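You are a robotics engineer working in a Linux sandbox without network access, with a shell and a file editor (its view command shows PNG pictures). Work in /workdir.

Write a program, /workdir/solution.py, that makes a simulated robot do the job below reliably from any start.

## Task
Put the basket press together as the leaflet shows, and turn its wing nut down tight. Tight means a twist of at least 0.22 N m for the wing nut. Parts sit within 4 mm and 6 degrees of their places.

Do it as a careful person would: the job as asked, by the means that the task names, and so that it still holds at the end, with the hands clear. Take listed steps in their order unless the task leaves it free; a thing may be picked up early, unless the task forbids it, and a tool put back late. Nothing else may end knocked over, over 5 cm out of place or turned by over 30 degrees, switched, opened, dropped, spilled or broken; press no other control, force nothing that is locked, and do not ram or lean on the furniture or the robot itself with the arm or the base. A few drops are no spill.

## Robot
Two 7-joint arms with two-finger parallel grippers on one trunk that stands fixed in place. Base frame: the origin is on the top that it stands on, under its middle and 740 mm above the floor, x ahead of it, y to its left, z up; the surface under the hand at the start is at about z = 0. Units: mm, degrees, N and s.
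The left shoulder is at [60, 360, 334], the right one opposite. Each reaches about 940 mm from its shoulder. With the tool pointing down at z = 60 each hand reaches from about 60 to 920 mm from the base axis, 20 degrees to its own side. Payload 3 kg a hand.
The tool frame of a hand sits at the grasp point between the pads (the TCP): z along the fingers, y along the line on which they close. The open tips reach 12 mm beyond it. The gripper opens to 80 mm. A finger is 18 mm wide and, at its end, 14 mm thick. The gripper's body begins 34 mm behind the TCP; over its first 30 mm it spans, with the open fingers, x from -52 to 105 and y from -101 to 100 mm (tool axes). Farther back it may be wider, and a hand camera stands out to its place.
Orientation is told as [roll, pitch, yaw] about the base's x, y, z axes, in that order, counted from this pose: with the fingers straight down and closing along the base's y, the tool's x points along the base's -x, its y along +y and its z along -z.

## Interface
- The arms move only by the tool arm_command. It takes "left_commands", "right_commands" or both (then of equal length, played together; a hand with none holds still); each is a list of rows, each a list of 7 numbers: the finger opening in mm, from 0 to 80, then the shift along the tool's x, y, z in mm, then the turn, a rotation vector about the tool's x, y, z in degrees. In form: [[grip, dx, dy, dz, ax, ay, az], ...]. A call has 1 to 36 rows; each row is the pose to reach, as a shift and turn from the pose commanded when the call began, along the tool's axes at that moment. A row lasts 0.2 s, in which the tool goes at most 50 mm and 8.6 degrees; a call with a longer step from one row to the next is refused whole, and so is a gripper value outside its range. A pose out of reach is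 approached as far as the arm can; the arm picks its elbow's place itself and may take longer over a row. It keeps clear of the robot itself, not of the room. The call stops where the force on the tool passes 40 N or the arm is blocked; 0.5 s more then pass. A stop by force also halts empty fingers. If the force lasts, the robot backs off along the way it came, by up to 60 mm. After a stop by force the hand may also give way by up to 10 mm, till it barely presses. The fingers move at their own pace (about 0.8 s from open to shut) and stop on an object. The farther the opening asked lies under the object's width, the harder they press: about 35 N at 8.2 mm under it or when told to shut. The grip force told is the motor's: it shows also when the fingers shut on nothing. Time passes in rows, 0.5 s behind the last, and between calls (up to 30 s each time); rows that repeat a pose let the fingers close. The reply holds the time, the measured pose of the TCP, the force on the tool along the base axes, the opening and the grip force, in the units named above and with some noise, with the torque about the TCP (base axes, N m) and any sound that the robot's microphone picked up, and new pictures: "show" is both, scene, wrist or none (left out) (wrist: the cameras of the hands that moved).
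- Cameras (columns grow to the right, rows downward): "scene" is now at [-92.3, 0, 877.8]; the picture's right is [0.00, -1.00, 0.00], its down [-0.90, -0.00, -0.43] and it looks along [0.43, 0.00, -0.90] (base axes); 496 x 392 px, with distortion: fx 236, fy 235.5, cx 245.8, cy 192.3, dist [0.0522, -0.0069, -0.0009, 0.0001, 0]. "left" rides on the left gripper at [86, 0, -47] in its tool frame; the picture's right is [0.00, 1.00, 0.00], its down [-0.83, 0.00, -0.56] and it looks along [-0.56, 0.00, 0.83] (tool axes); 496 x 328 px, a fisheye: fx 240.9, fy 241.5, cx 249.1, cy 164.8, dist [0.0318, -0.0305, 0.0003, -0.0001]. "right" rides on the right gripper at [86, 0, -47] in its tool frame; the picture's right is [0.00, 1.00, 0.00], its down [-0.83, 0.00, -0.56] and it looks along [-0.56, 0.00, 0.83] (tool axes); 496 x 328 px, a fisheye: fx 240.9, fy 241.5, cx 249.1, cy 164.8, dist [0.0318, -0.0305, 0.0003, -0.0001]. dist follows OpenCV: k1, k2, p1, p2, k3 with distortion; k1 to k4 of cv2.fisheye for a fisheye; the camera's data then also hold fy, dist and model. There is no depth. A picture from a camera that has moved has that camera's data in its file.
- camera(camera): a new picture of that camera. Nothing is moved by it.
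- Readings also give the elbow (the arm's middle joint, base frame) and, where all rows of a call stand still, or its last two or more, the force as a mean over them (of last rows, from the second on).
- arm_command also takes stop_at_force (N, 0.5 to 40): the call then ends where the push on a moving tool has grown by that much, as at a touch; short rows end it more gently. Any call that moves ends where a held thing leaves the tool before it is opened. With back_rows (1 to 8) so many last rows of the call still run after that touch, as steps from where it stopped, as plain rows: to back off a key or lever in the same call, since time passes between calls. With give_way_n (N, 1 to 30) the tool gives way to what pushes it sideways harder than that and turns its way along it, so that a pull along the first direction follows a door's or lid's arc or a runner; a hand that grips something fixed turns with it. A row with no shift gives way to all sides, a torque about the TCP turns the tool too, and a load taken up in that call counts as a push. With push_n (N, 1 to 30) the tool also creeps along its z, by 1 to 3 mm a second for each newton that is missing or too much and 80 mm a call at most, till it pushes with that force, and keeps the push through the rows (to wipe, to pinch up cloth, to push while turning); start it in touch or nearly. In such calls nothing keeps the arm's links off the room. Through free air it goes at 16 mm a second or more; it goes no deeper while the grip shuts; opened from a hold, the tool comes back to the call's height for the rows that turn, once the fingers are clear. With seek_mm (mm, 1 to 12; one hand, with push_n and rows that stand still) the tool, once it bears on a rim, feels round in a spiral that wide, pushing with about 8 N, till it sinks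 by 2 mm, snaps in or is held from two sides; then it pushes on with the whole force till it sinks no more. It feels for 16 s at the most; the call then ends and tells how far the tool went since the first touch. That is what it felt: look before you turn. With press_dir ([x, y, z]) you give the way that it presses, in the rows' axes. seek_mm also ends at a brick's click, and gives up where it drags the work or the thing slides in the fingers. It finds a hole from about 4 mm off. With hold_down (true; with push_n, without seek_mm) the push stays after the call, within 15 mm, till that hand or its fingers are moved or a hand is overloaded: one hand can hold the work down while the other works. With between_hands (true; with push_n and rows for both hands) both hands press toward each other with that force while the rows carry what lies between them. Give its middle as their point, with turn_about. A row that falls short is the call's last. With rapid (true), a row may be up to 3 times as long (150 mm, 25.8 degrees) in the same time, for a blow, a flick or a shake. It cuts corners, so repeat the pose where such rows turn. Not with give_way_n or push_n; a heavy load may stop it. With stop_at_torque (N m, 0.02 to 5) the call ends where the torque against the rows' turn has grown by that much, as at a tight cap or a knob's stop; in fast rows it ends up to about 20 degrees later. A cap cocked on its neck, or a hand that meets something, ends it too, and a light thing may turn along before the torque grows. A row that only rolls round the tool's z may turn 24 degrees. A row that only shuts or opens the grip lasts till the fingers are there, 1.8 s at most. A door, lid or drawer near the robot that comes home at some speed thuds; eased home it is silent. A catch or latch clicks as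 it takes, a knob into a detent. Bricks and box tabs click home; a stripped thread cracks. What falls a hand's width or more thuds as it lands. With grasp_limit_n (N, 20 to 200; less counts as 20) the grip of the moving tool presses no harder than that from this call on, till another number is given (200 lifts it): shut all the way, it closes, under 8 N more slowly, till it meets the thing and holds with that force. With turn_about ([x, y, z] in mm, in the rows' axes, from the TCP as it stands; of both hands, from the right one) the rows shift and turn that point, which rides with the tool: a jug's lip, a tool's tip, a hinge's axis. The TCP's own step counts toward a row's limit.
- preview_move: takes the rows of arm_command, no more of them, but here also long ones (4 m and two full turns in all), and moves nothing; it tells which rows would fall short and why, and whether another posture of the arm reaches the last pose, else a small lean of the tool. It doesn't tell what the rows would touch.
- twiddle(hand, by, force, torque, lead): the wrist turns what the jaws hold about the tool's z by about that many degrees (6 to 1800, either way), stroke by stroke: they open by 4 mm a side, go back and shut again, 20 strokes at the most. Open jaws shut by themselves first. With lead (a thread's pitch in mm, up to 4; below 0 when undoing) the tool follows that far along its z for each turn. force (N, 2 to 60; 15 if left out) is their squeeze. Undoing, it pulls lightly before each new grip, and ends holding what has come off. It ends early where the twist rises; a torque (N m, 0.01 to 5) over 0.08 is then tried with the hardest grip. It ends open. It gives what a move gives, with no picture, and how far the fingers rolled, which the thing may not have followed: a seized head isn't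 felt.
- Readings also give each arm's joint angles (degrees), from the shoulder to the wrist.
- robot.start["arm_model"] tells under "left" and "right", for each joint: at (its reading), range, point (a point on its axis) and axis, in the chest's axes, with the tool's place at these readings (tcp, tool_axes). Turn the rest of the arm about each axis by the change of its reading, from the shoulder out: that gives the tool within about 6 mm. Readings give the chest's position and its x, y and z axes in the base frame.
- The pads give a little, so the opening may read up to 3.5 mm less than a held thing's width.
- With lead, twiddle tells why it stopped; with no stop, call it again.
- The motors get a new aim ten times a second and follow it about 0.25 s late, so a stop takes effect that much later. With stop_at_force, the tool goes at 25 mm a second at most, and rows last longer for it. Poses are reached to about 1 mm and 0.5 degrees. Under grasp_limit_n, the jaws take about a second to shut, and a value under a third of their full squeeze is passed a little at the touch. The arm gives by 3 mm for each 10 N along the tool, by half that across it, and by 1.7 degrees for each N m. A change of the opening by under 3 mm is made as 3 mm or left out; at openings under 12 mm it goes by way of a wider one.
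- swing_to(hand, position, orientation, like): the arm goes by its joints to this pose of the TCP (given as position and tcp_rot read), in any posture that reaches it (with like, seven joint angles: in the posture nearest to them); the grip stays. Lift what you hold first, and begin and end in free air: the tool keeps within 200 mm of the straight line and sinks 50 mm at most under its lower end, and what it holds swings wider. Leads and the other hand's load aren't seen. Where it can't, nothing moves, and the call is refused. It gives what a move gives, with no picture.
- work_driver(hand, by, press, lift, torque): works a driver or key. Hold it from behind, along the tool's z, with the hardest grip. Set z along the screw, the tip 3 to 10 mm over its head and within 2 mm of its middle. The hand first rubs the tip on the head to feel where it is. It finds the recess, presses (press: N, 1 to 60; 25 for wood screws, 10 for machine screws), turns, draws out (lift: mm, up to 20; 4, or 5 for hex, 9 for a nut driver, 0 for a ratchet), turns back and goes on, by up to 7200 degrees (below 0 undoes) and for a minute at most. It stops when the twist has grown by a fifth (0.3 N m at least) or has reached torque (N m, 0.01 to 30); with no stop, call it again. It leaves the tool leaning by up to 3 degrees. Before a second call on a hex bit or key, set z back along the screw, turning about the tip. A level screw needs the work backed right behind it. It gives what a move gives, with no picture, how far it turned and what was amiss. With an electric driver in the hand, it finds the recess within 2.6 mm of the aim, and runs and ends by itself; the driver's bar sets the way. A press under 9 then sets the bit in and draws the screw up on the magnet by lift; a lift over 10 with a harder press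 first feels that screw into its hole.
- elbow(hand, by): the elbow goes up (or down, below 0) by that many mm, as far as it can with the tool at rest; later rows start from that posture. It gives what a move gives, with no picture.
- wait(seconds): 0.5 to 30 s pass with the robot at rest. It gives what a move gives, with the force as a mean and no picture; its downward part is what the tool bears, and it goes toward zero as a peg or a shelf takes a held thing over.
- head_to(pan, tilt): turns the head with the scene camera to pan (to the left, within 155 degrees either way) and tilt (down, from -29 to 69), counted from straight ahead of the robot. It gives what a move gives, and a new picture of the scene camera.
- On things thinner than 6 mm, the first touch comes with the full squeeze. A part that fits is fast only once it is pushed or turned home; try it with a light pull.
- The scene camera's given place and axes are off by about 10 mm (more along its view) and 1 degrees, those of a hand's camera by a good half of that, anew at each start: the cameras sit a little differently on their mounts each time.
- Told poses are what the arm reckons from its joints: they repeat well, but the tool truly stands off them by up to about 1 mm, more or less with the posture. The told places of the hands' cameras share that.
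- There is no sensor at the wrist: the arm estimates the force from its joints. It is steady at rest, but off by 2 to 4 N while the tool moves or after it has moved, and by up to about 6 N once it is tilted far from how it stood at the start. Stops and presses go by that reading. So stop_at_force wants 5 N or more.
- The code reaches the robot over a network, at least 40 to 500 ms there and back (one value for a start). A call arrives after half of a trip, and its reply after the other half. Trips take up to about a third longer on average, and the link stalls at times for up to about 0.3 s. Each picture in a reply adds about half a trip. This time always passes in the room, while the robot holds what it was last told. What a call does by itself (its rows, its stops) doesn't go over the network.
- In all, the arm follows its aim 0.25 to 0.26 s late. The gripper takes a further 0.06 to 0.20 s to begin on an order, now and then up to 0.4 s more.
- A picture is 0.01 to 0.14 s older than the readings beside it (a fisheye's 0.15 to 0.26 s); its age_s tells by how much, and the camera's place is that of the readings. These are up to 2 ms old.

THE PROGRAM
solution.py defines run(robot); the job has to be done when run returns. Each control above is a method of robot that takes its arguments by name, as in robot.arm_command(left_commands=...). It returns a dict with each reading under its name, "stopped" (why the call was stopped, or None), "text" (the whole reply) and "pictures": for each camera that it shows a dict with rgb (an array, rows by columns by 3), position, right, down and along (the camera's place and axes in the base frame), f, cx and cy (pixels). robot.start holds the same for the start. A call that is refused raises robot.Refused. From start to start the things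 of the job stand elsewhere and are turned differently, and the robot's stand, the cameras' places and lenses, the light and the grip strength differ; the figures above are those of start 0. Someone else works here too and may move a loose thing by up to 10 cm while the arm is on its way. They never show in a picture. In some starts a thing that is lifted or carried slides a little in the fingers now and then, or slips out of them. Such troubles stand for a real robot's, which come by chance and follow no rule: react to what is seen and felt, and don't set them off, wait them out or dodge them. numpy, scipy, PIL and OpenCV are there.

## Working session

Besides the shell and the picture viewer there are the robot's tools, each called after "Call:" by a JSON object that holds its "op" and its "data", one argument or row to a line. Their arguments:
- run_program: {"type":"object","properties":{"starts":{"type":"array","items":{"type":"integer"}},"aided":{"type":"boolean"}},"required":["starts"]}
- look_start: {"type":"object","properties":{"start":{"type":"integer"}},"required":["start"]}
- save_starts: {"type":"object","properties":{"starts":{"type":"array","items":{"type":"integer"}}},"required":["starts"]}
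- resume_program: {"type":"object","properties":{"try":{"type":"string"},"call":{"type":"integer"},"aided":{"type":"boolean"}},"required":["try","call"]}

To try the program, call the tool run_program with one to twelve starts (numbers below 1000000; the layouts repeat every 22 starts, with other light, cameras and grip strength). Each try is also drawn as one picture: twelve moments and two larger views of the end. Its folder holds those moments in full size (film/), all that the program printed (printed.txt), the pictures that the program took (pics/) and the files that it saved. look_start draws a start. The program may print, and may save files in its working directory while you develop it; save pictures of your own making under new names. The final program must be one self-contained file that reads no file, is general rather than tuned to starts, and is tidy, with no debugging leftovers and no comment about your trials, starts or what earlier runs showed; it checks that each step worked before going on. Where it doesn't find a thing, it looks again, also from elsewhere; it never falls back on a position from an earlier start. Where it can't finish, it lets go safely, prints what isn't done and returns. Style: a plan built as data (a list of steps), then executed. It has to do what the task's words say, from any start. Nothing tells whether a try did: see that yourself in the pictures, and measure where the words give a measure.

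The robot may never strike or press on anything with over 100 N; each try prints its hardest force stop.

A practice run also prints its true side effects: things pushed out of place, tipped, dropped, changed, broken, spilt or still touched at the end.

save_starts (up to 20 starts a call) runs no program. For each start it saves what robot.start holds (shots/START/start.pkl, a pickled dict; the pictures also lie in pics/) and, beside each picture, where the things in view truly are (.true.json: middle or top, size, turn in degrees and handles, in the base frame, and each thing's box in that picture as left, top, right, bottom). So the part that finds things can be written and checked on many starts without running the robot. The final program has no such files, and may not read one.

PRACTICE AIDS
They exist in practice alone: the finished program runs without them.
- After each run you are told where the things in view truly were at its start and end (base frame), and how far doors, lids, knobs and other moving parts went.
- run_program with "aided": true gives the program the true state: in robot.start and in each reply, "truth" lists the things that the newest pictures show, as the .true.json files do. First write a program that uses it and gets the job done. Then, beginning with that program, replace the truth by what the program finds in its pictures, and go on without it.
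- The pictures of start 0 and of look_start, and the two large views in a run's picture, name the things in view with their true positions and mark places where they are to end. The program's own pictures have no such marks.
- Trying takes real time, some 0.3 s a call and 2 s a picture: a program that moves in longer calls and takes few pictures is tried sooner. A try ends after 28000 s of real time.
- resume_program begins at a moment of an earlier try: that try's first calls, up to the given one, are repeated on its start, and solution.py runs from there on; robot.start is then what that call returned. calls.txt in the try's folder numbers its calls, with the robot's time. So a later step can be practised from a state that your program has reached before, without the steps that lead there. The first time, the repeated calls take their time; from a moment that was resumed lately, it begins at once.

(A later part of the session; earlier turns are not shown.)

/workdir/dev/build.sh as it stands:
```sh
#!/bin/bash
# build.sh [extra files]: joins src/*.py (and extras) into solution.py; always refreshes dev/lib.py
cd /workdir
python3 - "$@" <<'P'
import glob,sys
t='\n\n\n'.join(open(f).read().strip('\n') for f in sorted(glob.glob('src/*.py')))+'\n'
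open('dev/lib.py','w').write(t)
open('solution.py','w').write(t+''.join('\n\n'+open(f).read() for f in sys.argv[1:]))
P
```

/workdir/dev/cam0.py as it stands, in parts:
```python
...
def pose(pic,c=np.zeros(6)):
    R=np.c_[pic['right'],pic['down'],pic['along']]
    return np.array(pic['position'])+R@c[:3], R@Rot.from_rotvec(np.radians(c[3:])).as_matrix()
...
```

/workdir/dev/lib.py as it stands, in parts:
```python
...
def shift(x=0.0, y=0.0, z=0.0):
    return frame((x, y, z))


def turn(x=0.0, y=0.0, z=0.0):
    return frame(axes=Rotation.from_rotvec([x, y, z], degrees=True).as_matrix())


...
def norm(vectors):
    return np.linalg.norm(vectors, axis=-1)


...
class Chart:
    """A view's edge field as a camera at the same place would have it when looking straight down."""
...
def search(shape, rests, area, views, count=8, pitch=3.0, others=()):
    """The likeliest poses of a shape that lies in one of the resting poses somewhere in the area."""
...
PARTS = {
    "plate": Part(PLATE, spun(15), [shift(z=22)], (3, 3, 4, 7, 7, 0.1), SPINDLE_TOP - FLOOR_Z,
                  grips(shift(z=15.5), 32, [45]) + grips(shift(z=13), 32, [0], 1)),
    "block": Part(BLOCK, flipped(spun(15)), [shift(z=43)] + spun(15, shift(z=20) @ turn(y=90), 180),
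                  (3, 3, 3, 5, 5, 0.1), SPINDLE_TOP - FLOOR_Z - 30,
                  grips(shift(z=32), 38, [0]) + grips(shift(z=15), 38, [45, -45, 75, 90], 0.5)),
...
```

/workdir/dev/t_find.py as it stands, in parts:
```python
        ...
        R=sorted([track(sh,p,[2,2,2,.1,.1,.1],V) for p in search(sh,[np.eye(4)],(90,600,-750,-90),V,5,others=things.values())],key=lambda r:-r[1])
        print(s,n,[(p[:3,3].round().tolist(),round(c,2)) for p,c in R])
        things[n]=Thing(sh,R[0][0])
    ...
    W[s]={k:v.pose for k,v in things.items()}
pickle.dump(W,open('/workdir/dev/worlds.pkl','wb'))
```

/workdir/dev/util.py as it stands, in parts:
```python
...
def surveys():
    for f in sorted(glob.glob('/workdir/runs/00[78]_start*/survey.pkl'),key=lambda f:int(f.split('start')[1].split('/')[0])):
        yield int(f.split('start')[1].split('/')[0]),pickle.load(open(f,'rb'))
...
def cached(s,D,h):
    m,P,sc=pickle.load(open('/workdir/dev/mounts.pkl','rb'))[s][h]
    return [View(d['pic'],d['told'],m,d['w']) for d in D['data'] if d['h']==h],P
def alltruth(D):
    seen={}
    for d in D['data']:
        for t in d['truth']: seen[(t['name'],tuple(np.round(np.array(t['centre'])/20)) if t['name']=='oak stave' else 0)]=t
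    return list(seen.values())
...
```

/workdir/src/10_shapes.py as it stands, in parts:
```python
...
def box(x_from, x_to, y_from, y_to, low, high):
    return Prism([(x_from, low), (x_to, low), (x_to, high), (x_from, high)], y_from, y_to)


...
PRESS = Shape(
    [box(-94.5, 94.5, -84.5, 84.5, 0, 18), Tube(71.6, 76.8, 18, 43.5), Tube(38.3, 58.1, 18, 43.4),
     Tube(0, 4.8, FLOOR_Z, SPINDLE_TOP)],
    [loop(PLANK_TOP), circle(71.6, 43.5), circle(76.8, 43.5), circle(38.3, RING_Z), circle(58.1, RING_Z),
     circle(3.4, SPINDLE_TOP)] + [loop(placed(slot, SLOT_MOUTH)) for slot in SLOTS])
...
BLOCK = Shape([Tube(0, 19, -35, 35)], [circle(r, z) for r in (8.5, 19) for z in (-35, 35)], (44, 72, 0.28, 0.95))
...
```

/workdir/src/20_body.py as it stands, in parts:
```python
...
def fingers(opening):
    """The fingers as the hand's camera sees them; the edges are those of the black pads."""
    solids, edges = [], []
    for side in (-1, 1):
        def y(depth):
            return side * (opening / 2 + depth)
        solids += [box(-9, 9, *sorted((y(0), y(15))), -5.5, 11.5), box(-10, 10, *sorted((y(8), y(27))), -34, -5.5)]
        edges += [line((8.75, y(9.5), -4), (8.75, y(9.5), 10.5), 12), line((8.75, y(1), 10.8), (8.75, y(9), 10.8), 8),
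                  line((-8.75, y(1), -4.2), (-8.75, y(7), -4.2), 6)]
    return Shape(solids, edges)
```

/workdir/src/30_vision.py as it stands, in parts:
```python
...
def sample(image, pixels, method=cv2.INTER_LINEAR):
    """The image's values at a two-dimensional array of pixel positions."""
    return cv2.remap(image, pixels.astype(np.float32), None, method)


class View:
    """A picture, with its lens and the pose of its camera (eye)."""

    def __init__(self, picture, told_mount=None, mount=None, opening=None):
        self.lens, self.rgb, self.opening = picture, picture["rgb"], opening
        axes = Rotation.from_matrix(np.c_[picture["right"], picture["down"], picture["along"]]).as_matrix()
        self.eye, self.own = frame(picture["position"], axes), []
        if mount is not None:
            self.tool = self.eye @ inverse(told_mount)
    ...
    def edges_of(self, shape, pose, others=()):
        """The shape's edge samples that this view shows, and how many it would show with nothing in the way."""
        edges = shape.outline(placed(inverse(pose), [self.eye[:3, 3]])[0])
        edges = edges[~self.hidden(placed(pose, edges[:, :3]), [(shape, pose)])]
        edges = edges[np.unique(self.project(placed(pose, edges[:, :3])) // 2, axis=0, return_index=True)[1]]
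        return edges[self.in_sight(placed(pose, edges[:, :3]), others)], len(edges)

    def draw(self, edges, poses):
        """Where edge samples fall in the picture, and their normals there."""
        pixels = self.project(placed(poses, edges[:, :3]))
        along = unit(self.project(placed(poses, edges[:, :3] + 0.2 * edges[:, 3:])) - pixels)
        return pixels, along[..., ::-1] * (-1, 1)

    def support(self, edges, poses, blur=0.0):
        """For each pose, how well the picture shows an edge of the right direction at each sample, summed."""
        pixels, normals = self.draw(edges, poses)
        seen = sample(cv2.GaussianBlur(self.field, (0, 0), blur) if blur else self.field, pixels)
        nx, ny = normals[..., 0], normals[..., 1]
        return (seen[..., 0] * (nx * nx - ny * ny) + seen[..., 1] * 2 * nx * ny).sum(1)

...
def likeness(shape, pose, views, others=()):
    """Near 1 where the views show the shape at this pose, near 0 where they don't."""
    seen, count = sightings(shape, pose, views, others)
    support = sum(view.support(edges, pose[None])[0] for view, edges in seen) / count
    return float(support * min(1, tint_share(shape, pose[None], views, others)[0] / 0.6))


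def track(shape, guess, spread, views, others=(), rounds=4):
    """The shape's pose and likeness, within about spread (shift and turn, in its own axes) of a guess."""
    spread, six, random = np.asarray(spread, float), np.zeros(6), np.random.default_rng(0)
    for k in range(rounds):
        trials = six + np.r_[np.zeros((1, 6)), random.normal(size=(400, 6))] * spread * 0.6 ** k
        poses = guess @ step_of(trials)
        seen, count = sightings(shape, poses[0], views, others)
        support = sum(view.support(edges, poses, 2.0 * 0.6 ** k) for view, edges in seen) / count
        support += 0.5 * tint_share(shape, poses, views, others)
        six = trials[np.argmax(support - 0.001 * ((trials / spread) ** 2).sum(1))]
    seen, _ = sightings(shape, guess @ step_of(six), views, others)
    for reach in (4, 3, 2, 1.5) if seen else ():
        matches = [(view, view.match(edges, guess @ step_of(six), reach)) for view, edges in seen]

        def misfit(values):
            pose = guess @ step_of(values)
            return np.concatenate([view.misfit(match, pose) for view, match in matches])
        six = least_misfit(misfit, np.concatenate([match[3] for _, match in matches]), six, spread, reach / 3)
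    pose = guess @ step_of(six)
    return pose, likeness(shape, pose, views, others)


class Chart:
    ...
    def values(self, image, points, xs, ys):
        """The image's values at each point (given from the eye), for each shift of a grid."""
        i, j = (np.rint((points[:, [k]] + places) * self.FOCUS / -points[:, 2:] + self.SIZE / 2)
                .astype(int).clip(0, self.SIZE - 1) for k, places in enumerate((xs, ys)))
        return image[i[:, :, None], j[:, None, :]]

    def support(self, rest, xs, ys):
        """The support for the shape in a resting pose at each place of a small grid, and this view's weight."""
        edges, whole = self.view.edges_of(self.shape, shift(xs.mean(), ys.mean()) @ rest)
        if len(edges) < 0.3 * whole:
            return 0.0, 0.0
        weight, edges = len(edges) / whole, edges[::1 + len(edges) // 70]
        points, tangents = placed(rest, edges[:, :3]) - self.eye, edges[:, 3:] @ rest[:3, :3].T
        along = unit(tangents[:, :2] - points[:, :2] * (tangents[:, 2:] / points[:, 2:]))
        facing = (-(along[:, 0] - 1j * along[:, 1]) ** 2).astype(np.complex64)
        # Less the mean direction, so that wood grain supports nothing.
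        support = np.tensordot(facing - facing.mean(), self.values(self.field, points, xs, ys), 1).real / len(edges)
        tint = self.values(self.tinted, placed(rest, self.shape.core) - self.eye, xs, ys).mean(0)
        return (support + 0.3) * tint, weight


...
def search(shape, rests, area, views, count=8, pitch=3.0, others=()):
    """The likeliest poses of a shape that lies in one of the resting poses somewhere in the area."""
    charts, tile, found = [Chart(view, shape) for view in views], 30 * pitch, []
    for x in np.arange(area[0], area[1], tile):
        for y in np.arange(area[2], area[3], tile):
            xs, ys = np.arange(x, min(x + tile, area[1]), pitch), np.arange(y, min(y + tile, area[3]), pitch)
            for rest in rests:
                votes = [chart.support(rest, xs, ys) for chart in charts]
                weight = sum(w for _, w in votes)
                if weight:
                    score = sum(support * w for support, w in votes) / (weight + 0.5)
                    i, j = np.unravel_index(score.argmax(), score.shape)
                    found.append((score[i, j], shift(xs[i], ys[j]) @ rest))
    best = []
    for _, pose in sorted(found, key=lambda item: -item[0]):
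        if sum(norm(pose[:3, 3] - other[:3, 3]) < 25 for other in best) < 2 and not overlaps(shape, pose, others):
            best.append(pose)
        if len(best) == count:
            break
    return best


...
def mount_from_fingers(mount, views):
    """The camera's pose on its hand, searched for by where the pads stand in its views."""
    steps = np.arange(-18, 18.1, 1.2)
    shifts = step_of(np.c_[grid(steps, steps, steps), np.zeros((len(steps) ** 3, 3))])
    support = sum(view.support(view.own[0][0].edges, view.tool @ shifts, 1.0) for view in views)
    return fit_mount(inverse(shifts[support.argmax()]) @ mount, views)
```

```bash
cd /workdir && python3 - <<'E'
p='src/30_vision.py';t=open(p).read()
t=t.replace('''        support = np.tensordot(facing - facing.mean(), self.values(self.field, points, xs, ys), 1).real / len(edges)
''','''        support = ((facing - facing.mean())[:, None, None] * self.values(self.field, points, xs, ys)).real
        support = all_round(support, points[:, :2] / points[:, 2:])
''')
t=t.replace('''class View:''','''def all_round(support, pixels):
    """The mean support of an outline's samples, in which its weakest quarter counts most."""
    way = pixels - pixels.mean(0)
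    quarters = np.array_split(np.argsort(np.arctan2(way[:, 1], way[:, 0])), min(4, len(way)))
    return 0.6 * support.mean(0) + 0.4 * np.min([support[quarter].mean(0) for quarter in quarters], axis=0)


class View:''')
t=t.replace('''at each sample, summed."""''','''at each sample."""''').replace("return (seen[..., 0] * (nx * nx - ny * ny) + seen[..., 1] * 2 * nx * ny).sum(1)","return seen[..., 0] * (nx * nx - ny * ny) + seen[..., 1] * 2 * nx * ny")
t=t.replace("support = sum(view.support(edges, pose[None])[0] for view, edges in seen) / count",
"""support = sum(len(edges) * all_round(view.support(edges, pose[None])[0], view.draw(edges, pose)[0])
                  for view, edges in seen) / count""")
t=t.replace("view.support(edges, poses, 2.0 * 0.6 ** k) for","view.support(edges, poses, 2.0 * 0.6 ** k).sum(1) for")
t=t.replace("view.tool @ shifts, 1.0) for","view.tool @ shifts, 1.0).sum(1) for")
t=t.replace('''                    i, j = np.unravel_index(score.argmax(), score.shape)
                    found.append((score[i, j], shift(xs[i], ys[j]) @ rest))
''','''                    peaks = (score == cv2.dilate(score, np.ones((9, 9)))) & (score > max(0.1, 0.7 * score.max()))
                    found += [(score[i, j], shift(xs[i], ys[j]) @ rest) for i, j in np.argwhere(peaks)]
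''')
open(p,'w').write(t)
E
dev/build.sh dev/x_survey.py; sed -i 's/^        print(s,n,\[(p\[:3,3\].round().tolist(),round(c,2)) for p,c in R\])/        print(s,n,[round(c,2) for p,c in R])/' dev/t_find.py; time OMP_NUM_THREADS=1 python3 dev/t_find.py | cut -c1-170
```

```text
0 glass [0.64, 0.62, 0.24, 0.21, 0.1]
0 holder [0.67, 0.65, 0.59, 0.34, 0.31]
0 nut tilt 0 | (array([ 1.43, -0.48, -2.89]), 1, 0.56) bad (array([ 180., -412.,   15.]), 0.05) 4.1 0.4
0 block tilt 0 | (array([ 2.  ,  0.17, -0.54]), 0, 0.51) bad (array([ 267., -513.,   14.]), 0.36) 3.3 1.1
0 staves [(0.68, 3), (0.62, 2), (0.59, 1), (0.56, 3), (0.55, 2), (0.53, 2), (0.5, 2), (0.33, 28), (0.31, 3), (0.24, 3), (0.08, 30), (-0.01, 211), (-0.01, 181), (-0.02, 18
1 glass [0.63, 0.2, 0.18, 0.14, 0.05]
1 holder [0.59, 0.42, 0.33, 0.18, 0.12]
1 nut tilt 0 | (array([1.67, 0.9 , 0.26]), 5, 0.4) bad (array([ 187., -467.,   12.]), 0.11) 5.2 0.6
1 block tilt 90 | (array([ 2.4 ,  1.29, -0.84]), 90, 0.42) bad (array([ 395., -274.,   14.]), 0.43) 3.7 1.1
1 staves [(0.57, 1), (0.51, 2), (0.48, 1), (0.48, 2), (0.46, 2), (0.43, 1), (0.33, 28), (0.08, 270), (0.07, 287), (0.05, 255), (0.03, 216), (0.03, 282), (0.03, 230), (0.0
2 glass [0.69, 0.66, 0.24, 0.16, 0.15]
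2 holder [0.7, 0.66, 0.36, 0.34, 0.3]
2 nut tilt 0 | (array([-1.34,  1.18, -1.78]), 0, 0.59) bad None 4.9 0.4
2 block tilt 90 | (array([-2.13,  0.74,  2.06]), 90, 0.59) bad (array([ 247., -108.,   15.]), 0.3) 3.5 1.1
2 staves [(0.7, 1), (0.61, 3), (0.55, 2), (0.54, 3), (0.53, 3), (0.5, 2), (0.45, 2), (0.43, 1), (0.27, 25), (0.24, 29), (0.19, 18), (0.16, 28), (0.15, 28), (0.1, 29)] 2.1
3 glass [0.62, 0.25, 0.23, 0.18, 0.13]
3 holder [0.58, 0.47, 0.47, 0.34, 0.31]
3 nut tilt 0 | (array([ 1.74,  3.56, -2.47]), 71, 0.31) bad (array([ 189., -110.,   22.]), 0.02) 5.4 0.4
3 block tilt 0 | (array([ 1.02,  1.7 , -4.79]), 1, 0.51) bad (array([ 318., -609.,   15.]), 0.34) 3.8 1.1
3 staves [(0.58, 1), (0.56, 2), (0.54, 2), (0.5, 3), (0.49, 1), (0.49, 1), (0.43, 3), (0.38, 1), (0.1, 255), (0.06, 261), (0.05, 218), (-0.01, 223), (-0.02, 203), (-0.05,
7 glass [0.66, 0.19, 0.18, 0.14, 0.13]
7 holder [0.72, 0.34, 0.31, 0.3, 0.16]
7 nut tilt 27 | (array([-1.96,  0.5 , -2.41]), 26, 0.55) bad None 4.8 0.3
7 block tilt 90 | None bad (array([ 314., -611.,   19.]), 0.32) 3.7 1.1
7 staves [(0.65, 1), (0.64, 1), (0.58, 2), (0.57, 1), (0.54, 2), (0.51, 2), (0.49, 2), (0.44, 2), (0.29, 29), (0.15, 295), (0.13, 270), (0.13, 260), (0.1, 251), (0.07, 23
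9 glass [0.71, 0.68, 0.19, 0.14, 0.0]
9 holder [0.69, 0.64, 0.3, 0.29, 0.27]
9 nut tilt 0 | (array([ 0.82, -1.3 , -1.4 ]), 1, 0.63) bad None 5.3 0.3
9 block tilt 90 | (array([ 1.1 , -1.06, -0.51]), 91, 0.6) bad (array([ 316., -514.,   17.]), 0.35) 3.9 1.3
9 staves [(0.62, 1), (0.61, 2), (0.57, 2), (0.56, 2), (0.5, 2), (0.47, 1), (0.46, 1), (0.46, 1), (0.01, 192), (-0.0, 184), (-0.01, 182), (-0.03, 200), (-0.03, 186), (-0.0
14 glass [0.72, 0.7, 0.2, 0.15, 0.04]
14 holder [0.67, 0.64, 0.34, 0.3, 0.25]
14 nut tilt 90 | (array([ 0.36, -1.66, -1.8 ]), 88, 0.6) bad (array([275., -86.,  31.]), 0.03) 5.2 0.7
14 block tilt 90 | None bad (array([ 364., -239.,   17.]), 0.41) 3.3 1.0
14 staves [(0.66, 2), (0.6, 1), (0.6, 2), (0.55, 1), (0.55, 1), (0.54, 2), (0.42, 1), (0.41, 1), (0.32, 29), (0.0, 173), (-0.02, 179), (-0.03, 179), (-0.04, 184), (-0.05,
15 glass [0.69, 0.64, 0.24, 0.12, 0.11]
15 holder [0.61, 0.58, 0.39, 0.36, 0.36]
15 nut tilt 0 | (array([-1.44, -0.7 , -2.51]), 3, 0.6) bad None 5.4 0.4
15 block tilt 0 | (array([-0.43,  0.54, -1.18]), 1, 0.52) bad (array([ 350., -263.,   11.]), 0.33) 3.6 1.2
15 staves [(0.61, 2), (0.56, 2), (0.56, 2), (0.55, 3), (0.52, 2), (0.52, 1), (0.49, 2), (0.4, 1), (0.23, 29), (0.04, 189), (0.02, 190), (0.01, 178), (-0.02, 180), (-0.03,
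16 glass [0.71, 0.7, 0.22, 0.2, 0.15]
16 holder [0.75, 0.67, 0.37, 0.35, 0.35]
16 nut tilt 90 | (array([-1.96, -0.5 , -1.43]), 89, 0.67) bad (array([ 166., -414.,   11.]), 0.14) 4.5 0.5
16 block tilt 0 | (array([-1.85,  0.54, -2.2 ]), 1, 0.53) bad (array([ 347., -251.,   19.]), 0.42) 3.5 1.1
16 staves [(0.69, 2), (0.62, 4), (0.55, 2), (0.55, 2), (0.52, 2), (0.48, 1), (0.48, 1), (0.44, 2), (0.12, 187), (0.11, 184), (0.02, 193), (0.01, 185), (0.01, 193), (0.01,
17 glass [0.66, 0.65, 0.65, 0.24, 0.22]
17 holder [0.71, 0.64, 0.64, 0.36, 0.34]
17 nut tilt 0 | (array([-0.95,  2.25, -2.45]), 1, 0.66) bad None 4.8 0.2
17 block tilt 0 | (array([-1.05,  1.95, -0.38]), 1, 0.65) bad (array([ 313., -512.,   13.]), 0.35) 3.4 1.1
17 staves [(0.53, 2), (0.52, 2), (0.49, 2), (0.48, 3), (0.43, 2), (0.43, 1), (0.43, 2), (0.36, 2), (0.27, 27), (0.24, 28), (0.1, 202), (0.03, 204), (0.02, 206), (0.01, 20
18 glass [0.74, 0.72, 0.23, 0.19, 0.07]
18 holder [0.74, 0.33, 0.3, 0.29, 0.14]
18 nut tilt 0 | (array([-2.54, -0.37, -1.85]), 0, 0.71) bad (array([ 150., -304.,   12.]), 0.04) 4.8 0.3
18 block tilt 0 | (array([-1.51,  0.17, -1.47]), 0, 0.47) bad (array([ 264., -562.,   16.]), 0.39) 3.5 1.2
18 staves [(0.58, 1), (0.58, 1), (0.58, 3), (0.54, 1), (0.53, 0), (0.48, 3), (0.37, 1), (0.36, 1), (0.22, 209), (0.08, 198), (0.07, 194), (0.07, 193), (0.06, 224), (0.06,
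real	4m38.512s
user	4m32.956s
sys	0m7.837s
```

```bash
cd /workdir && cat > /tmp/a.py <<'E'
import sys; sys.path.insert(0,'/workdir/dev')
from util import *
for s,D in surveys():
    if s not in (1,7,14,9): continue
    V,P=cached(s,D,'right');T=alltruth(D);V=V[4:]
    t=[t for t in T if t['name']=='pressing block'][0];c=t['centre']
    C=[Chart(v,BLOCK) for v in V]
    xs,ys=np.arange(c[0]-15,c[0]+15,3.),np.arange(c[1]-15,c[1]+15,3.)
    for da in (-7,0,7):
        r=shift(z=20)@turn(z=t['yaw']+90+da)@turn(y=90)
        vo=[ch.support(r,xs,ys) for ch in C];w=sum(w for _,w in vo)
        print(s,da,[(round(float(np.max(a)),2),round(b,2)) for a,b in vo],(sum(a*b for a,b in vo)/(w+.5)).max())
    for p in search(BLOCK,PARTS['block'].rests,(90,600,-600,-90),V,10):
        r=p.copy();r[:2,3]=0
        vo=[ch.support(r,p[0,3:],p[1,3:]) for ch in C];w=sum(w for _,w in vo)
        print('   ',p[:3,3],p[:3,2],[(round(float(np.max(a)),2),round(b,2)) for a,b in vo],round(float((sum(a*b for a,b in vo)/(w+.5)).max()),2))
E
python3 /tmp/a.py
```

```text
1 -7 [(0.0, 0.0), (0.47, 1.0), (0.6, 1.0), (0.0, 0.0)] 0.38672146
1 0 [(0.0, 0.0), (0.45, 1.0), (0.57, 1.0), (0.0, 0.0)] 0.39948672
1 7 [(0.0, 0.0), (0.45, 1.0), (0.6, 1.0), (0.0, 0.0)] 0.3903624
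    [ 393. -276.   20.] [0.97 0.26 0.  ] [(0.34, 1.0), (0.46, 1.0), (0.56, 1.0), (0.31, 1.0)] 0.37
    [ 393. -276.   20.] [0.87 0.5  0.  ] [(0.49, 1.0), (0.52, 1.0), (0.44, 1.0), (0.31, 1.0)] 0.39
    [ 312. -312.   20.] [0.97 0.26 0.  ] [(0.45, 1.0), (0.54, 1.0), (0.48, 1.0), (0.27, 1.0)] 0.39
    [ 321. -600.   20.] [0.97 0.26 0.  ] [(0.49, 1.0), (0.48, 1.0), (0.4, 1.0), (0.31, 0.88)] 0.38
    [ 540. -453.   20.] [1. 0. 0.] [(0.0, 0.0), (0.41, 1.0), (0.46, 1.0), (0.0, 0.0)] 0.35
    [ 264. -411.   20.] [1. 0. 0.] [(0.48, 1.0), (0.48, 1.0), (0.38, 1.0), (0.41, 1.0)] 0.39
    [ 540. -456.   20.] [0.97 0.26 0.  ] [(0.0, 0.0), (0.33, 1.0), (0.41, 1.0), (0.0, 0.0)] 0.3
    [ 438. -198.   20.] [0.26 0.97 0.  ] [(0.45, 0.8), (0.47, 1.0), (0.38, 1.0), (0.35, 1.0)] 0.36
    [ 288. -396.   20.] [0.5  0.87 0.  ] [(0.36, 1.0), (0.36, 1.0), (0.39, 1.0), (0.39, 1.0)] 0.33
    [ 264. -429.   20.] [0.97 0.26 0.  ] [(0.48, 1.0), (0.45, 1.0), (0.41, 1.0), (0.37, 1.0)] 0.38
7 -7 [(0.0, 0.71), (0.54, 1.0), (0.43, 1.0), (0.0, 0.0)] 0.29898682
7 0 [(0.0, 0.75), (0.49, 1.0), (0.55, 1.0), (0.0, 0.0)] 0.32222328
7 7 [(0.0, 0.74), (0.49, 1.0), (0.58, 1.0), (0.0, 0.0)] 0.3308185
    [ 408. -531.   20.] [-0.97  0.26  0.  ] [(0.48, 1.0), (0.4, 1.0), (0.32, 1.0), (0.44, 1.0)] 0.36
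    [ 315. -600.   20.] [0.97 0.26 0.  ] [(0.48, 1.0), (0.45, 1.0), (0.39, 1.0), (0.32, 0.86)] 0.36
    [ 405. -384.   20.] [0.71 0.71 0.  ] [(0.15, 1.0), (0.54, 1.0), (0.39, 1.0), (0.49, 1.0)] 0.35
    [  90. -111.   20.] [0.5  0.87 0.  ] [(0.45, 1.0), (0.0, 0.0), (0.0, 0.0), (0.42, 1.0)] 0.35
    [ 315. -600.   20.] [1. 0. 0.] [(0.37, 1.0), (0.45, 1.0), (0.48, 1.0), (0.25, 0.88)] 0.35
    [ 345. -459.   20.] [0.71 0.71 0.  ] [(0.43, 1.0), (0.38, 1.0), (0.39, 1.0), (0.39, 1.0)] 0.35
    [ 405. -381.   20.] [0.26 0.97 0.  ] [(0.1, 1.0), (0.42, 1.0), (0.4, 1.0), (0.32, 0.98)] 0.28
    [ 321. -543.   20.] [0.87 0.5  0.  ] [(0.46, 1.0), (0.33, 1.0), (0.31, 1.0), (0.41, 1.0)] 0.34
    [ 555. -498.   20.] [0.87 0.5  0.  ] [(0.0, 0.0), (0.46, 1.0), (0.32, 1.0), (0.0, 0.0)] 0.31
    [ 327. -432.   20.] [0.87 0.5  0.  ] [(0.41, 1.0), (0.42, 1.0), (0.38, 1.0), (0.36, 1.0)] 0.35
9 -7 [(0.47, 1.0), (0.48, 1.0), (0.64, 1.0), (0.56, 1.0)] 0.4251327
9 0 [(0.33, 1.0), (0.58, 1.0), (0.6, 1.0), (0.53, 1.0)] 0.42912143
9 7 [(0.29, 1.0), (0.49, 1.0), (0.56, 1.0), (0.49, 1.0)] 0.37745214
    [ 390. -198.   20.] [1. 0. 0.] [(0.44, 1.0), (0.46, 1.0), (0.52, 1.0), (0.47, 1.0)] 0.42
    [ 399. -213.   20.] [0.97 0.26 0.  ] [(0.35, 1.0), (0.4, 1.0), (0.51, 1.0), (0.5, 1.0)] 0.39
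    [ 315. -513.   20.] [1. 0. 0.] [(0.45, 1.0), (0.51, 1.0), (0.5, 1.0), (0.52, 1.0)] 0.44
    [ 315. -510.   20.] [1. 0. 0.] [(0.45, 1.0), (0.49, 1.0), (0.43, 1.0), (0.47, 1.0)] 0.41
    [ 417. -465.   20.] [0. 1. 0.] [(0.24, 1.0), (0.45, 1.0), (0.63, 1.0), (0.54, 1.0)] 0.41
    [ 291. -528.   20.] [-0.26  0.97  0.  ] [(0.42, 1.0), (0.4, 1.0), (0.4, 1.0), (0.35, 1.0)] 0.35
    [ 414. -465.   20.] [0.26 0.97 0.  ] [(0.2, 1.0), (0.49, 1.0), (0.48, 1.0), (0.48, 1.0)] 0.37
    [ 300. -213.   20.] [1. 0. 0.] [(0.36, 1.0), (0.42, 1.0), (0.48, 1.0), (0.42, 1.0)] 0.37
    [ 378. -447.   20.] [0. 1. 0.] [(0.44, 1.0), (0.4, 1.0), (0.3, 1.0), (0.32, 1.0)] 0.33
    [ 249. -213.   20.] [1. 0. 0.] [(0.33, 1.0), (0.26, 0.77), (0.51, 1.0), (0.48, 1.0)] 0.36
14 -7 [(0.06, 1.0), (0.53, 1.0), (0.59, 1.0), (0.33, 0.52)] 0.30107084
14 0 [(0.06, 1.0), (0.59, 1.0), (0.63, 1.0), (0.35, 0.52)] 0.31970263
14 7 [(0.04, 1.0), (0.57, 1.0), (0.55, 1.0), (0.37, 0.53)] 0.2810307
    [ 372. -240.   20.] [0.97 0.26 0.  ] [(0.56, 1.0), (0.48, 1.0), (0.52, 1.0), (0.49, 1.0)] 0.46
    [ 372. -243.   20.] [0.87 0.5  0.  ] [(0.48, 1.0), (0.42, 1.0), (0.52, 1.0), (0.48, 1.0)] 0.42
    [ 315. -513.   20.] [1. 0. 0.] [(0.42, 1.0), (0.54, 1.0), (0.42, 1.0), (0.49, 1.0)] 0.41
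    [ 312. -510.   20.] [1. 0. 0.] [(0.49, 1.0), (0.49, 1.0), (0.42, 1.0), (0.52, 1.0)] 0.43
    [ 291. -528.   20.] [-0.26  0.97  0.  ] [(0.4, 1.0), (0.41, 1.0), (0.45, 1.0), (0.51, 1.0)] 0.39
    [ 273. -576.   20.] [0.5  0.87 0.  ] [(0.33, 1.0), (0.44, 1.0), (0.35, 1.0), (0.42, 1.0)] 0.34
    [ 282. -141.   20.] [-0.26  0.97  0.  ] [(0.49, 1.0), (0.45, 1.0), (0.3, 1.0), (0.35, 1.0)] 0.35
    [ 273. -219.   20.] [1. 0. 0.] [(0.35, 1.0), (0.39, 0.95), (0.39, 1.0), (0.42, 1.0)] 0.34
    [ 360. -246.   43.] [0. 0. 1.] [(0.52, 1.0), (0.49, 1.0), (0.16, 1.0), (0.21, 1.0)] 0.31
    [ 357. -222.   20.] [0.97 0.26 0.  ] [(0.38, 1.0), (0.35, 1.0), (0.4, 1.0), (0.4, 1.0)] 0.34
```

```bash
cd /workdir && python3 - <<'E'
p='src/20_body.py';t=open(p).read()
t=t.replace("    solids, edges = [], []\n","    solids, edges = [box(-20, 20, -103, 103, -90, -33)], []\n")
open(p,'w').write(t)
p='src/30_vision.py';t=open(p).read()
t=t.replace("return (support + 0.3) * tint, weight","return (support + 0.3) * tint - 0.3, weight")
t=t.replace("(score > max(0.1, 0.7 * score.max()))","(score > max(-0.12, score.max() - 0.15))")
open(p,'w').write(t)
E
dev/build.sh dev/x_survey.py
cat > /tmp/a.py <<'E'
import sys; sys.path.insert(0,'/workdir/dev')
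from util import *
W=pickle.load(open('dev/worlds.pkl','rb'))
def setfield(v,a,b,sg,eps):
    level=np.log(v.smooth+25)
    gx, gy = (cv2.Scharr(level, cv2.CV_32F, *order) / 32 for order in ((1, 0), (0, 1)))
    f=np.dstack([(gx * gx - gy * gy).sum(2), 2 * (gx * gy).sum(2)]);g=(gx * gx + gy * gy).sum(2)
    v.field=f*(v.valid/(a*g+b*cv2.GaussianBlur(g,(0,0),sg)+eps**2))[...,None]
cfg=eval(sys.argv[1])
for c in cfg:
  out=[]
  for s,D in surveys():
    if s not in (1,7,14,16,18,3): continue
    V,P=cached(s,D,'right');T=alltruth(D);V=V[4:]
    t=[t for t in T if t['name']=='pressing block'][0]
    oth=[(PRESS,P)]+[(PARTS[n].shape,W[s][n]) for n in ('hoop','plate','collar','nut')]
    for v in V:setfield(v,*c)
    C=search(BLOCK,PARTS['block'].rests,(150,600,-600,-150),V,8,others=oth)
    ok=[norm(p[:3,3]-t['centre'])<14 for p in C]
    R=[track(BLOCK,p,PARTS['block'].play,V,oth)[1] for p in C]
    out.append((s,ok.index(True) if any(ok) else None,round(max([r for r,o in zip(R,ok) if o]+[0]),2),round(max([r for r,o in zip(R,ok) if not o]),2)))
  print(c,out,flush=True)
E
export OMP_NUM_THREADS=1
python3 /tmp/a.py "[(1,0,1,.04),(1,0,1,.07),(1,0,1,.025)]" & python3 /tmp/a.py "[(.5,1,3,.04),(.5,1,5,.025),(.2,1.6,3,.04)]"; wait
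```

```text
(1, 0, 1, 0.04) [(1, 0, 0.47, 0.42), (3, 1, 0.52, 0.34), (7, 0, 0.43, 0.3), (14, None, 0, 0.42), (16, 6, 0.53, 0.43), (18, 4, 0.47, 0.4)]
(0.5, 1, 3, 0.04) [(1, 0, 0.52, 0.29), (3, 3, 0.46, 0.32), (7, 0, 0.4, 0.2), (14, None, 0, 0.39), (16, 5, 0.55, 0.38), (18, 3, 0.45, 0.41)]
(1, 0, 1, 0.07) [(1, 0, 0.43, 0.39), (3, 2, 0.42, 0.28), (7, 0, 0.39, 0.22), (14, None, 0, 0.29), (16, None, 0, 0.32), (18, 5, 0.4, 0.33)]
(0.5, 1, 5, 0.025) [(1, 0, 0.56, 0.47), (3, 3, 0.48, 0.37), (7, 0, 0.44, 0.24), (14, None, 0, 0.47), (16, None, 0, 0.46), (18, 3, 0.47, 0.49)]
(1, 0, 1, 0.025) [(1, 0, 0.46, 0.42), (3, 0, 0.57, 0.38), (7, 0, 0.45, 0.33), (14, None, 0, 0.46), (16, None, 0, 0.45), (18, 4, 0.51, 0.45)]
(0.2, 1.6, 3, 0.04) [(1, 0, 0.55, 0.45), (3, 3, 0.45, 0.33), (7, 0, 0.41, 0.23), (14, None, 0, 0.43), (16, 6, 0.59, 0.43), (18, 4, 0.47, 0.45)]
```

```bash
cd /workdir && python3 - <<'E'
p='src/30_vision.py';t=open(p).read()
t=t.replace('''        edges, whole = self.view.edges_of(self.shape, shift(xs.mean(), ys.mean()) @ rest)
''','''        rest, xs, ys = shift(xs.mean(), ys.mean()) @ rest, xs - xs.mean(), ys - ys.mean()
        edges, whole = self.view.edges_of(self.shape, rest)
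''')
open(p,'w').write(t)
E
dev/build.sh dev/x_survey.py
export OMP_NUM_THREADS=1
python3 /tmp/a.py "[(1,0,1,.04),(1,0,1,.025)]" & python3 /tmp/a.py "[(.5,1,3,.04),(.7,.6,3,.03)]"; wait
```

```text
(1, 0, 1, 0.04) [(1, 0, 0.45, 0.41), (3, 1, 0.51, 0.34), (7, 0, 0.44, 0.32), (14, 5, 0.56, 0.42), (16, 2, 0.53, 0.45), (18, 2, 0.47, 0.4)]
(0.5, 1, 3, 0.04) [(1, 0, 0.5, 0.41), (3, 1, 0.46, 0.32), (7, 0, 0.4, 0.27), (14, 4, 0.59, 0.39), (16, 1, 0.55, 0.38), (18, 1, 0.45, 0.41)]
(1, 0, 1, 0.025) [(1, 1, 0.49, 0.43), (3, 1, 0.55, 0.38), (7, 0, 0.45, 0.34), (14, 5, 0.58, 0.46), (16, 2, 0.44, 0.48), (18, 2, 0.51, 0.45)]
(0.7, 0.6, 3, 0.03) [(1, 0, 0.47, 0.39), (3, 1, 0.49, 0.34), (7, 0, 0.41, 0.27), (14, 5, 0.57, 0.4), (16, 1, 0.56, 0.4), (18, 1, 0.47, 0.41)]
```

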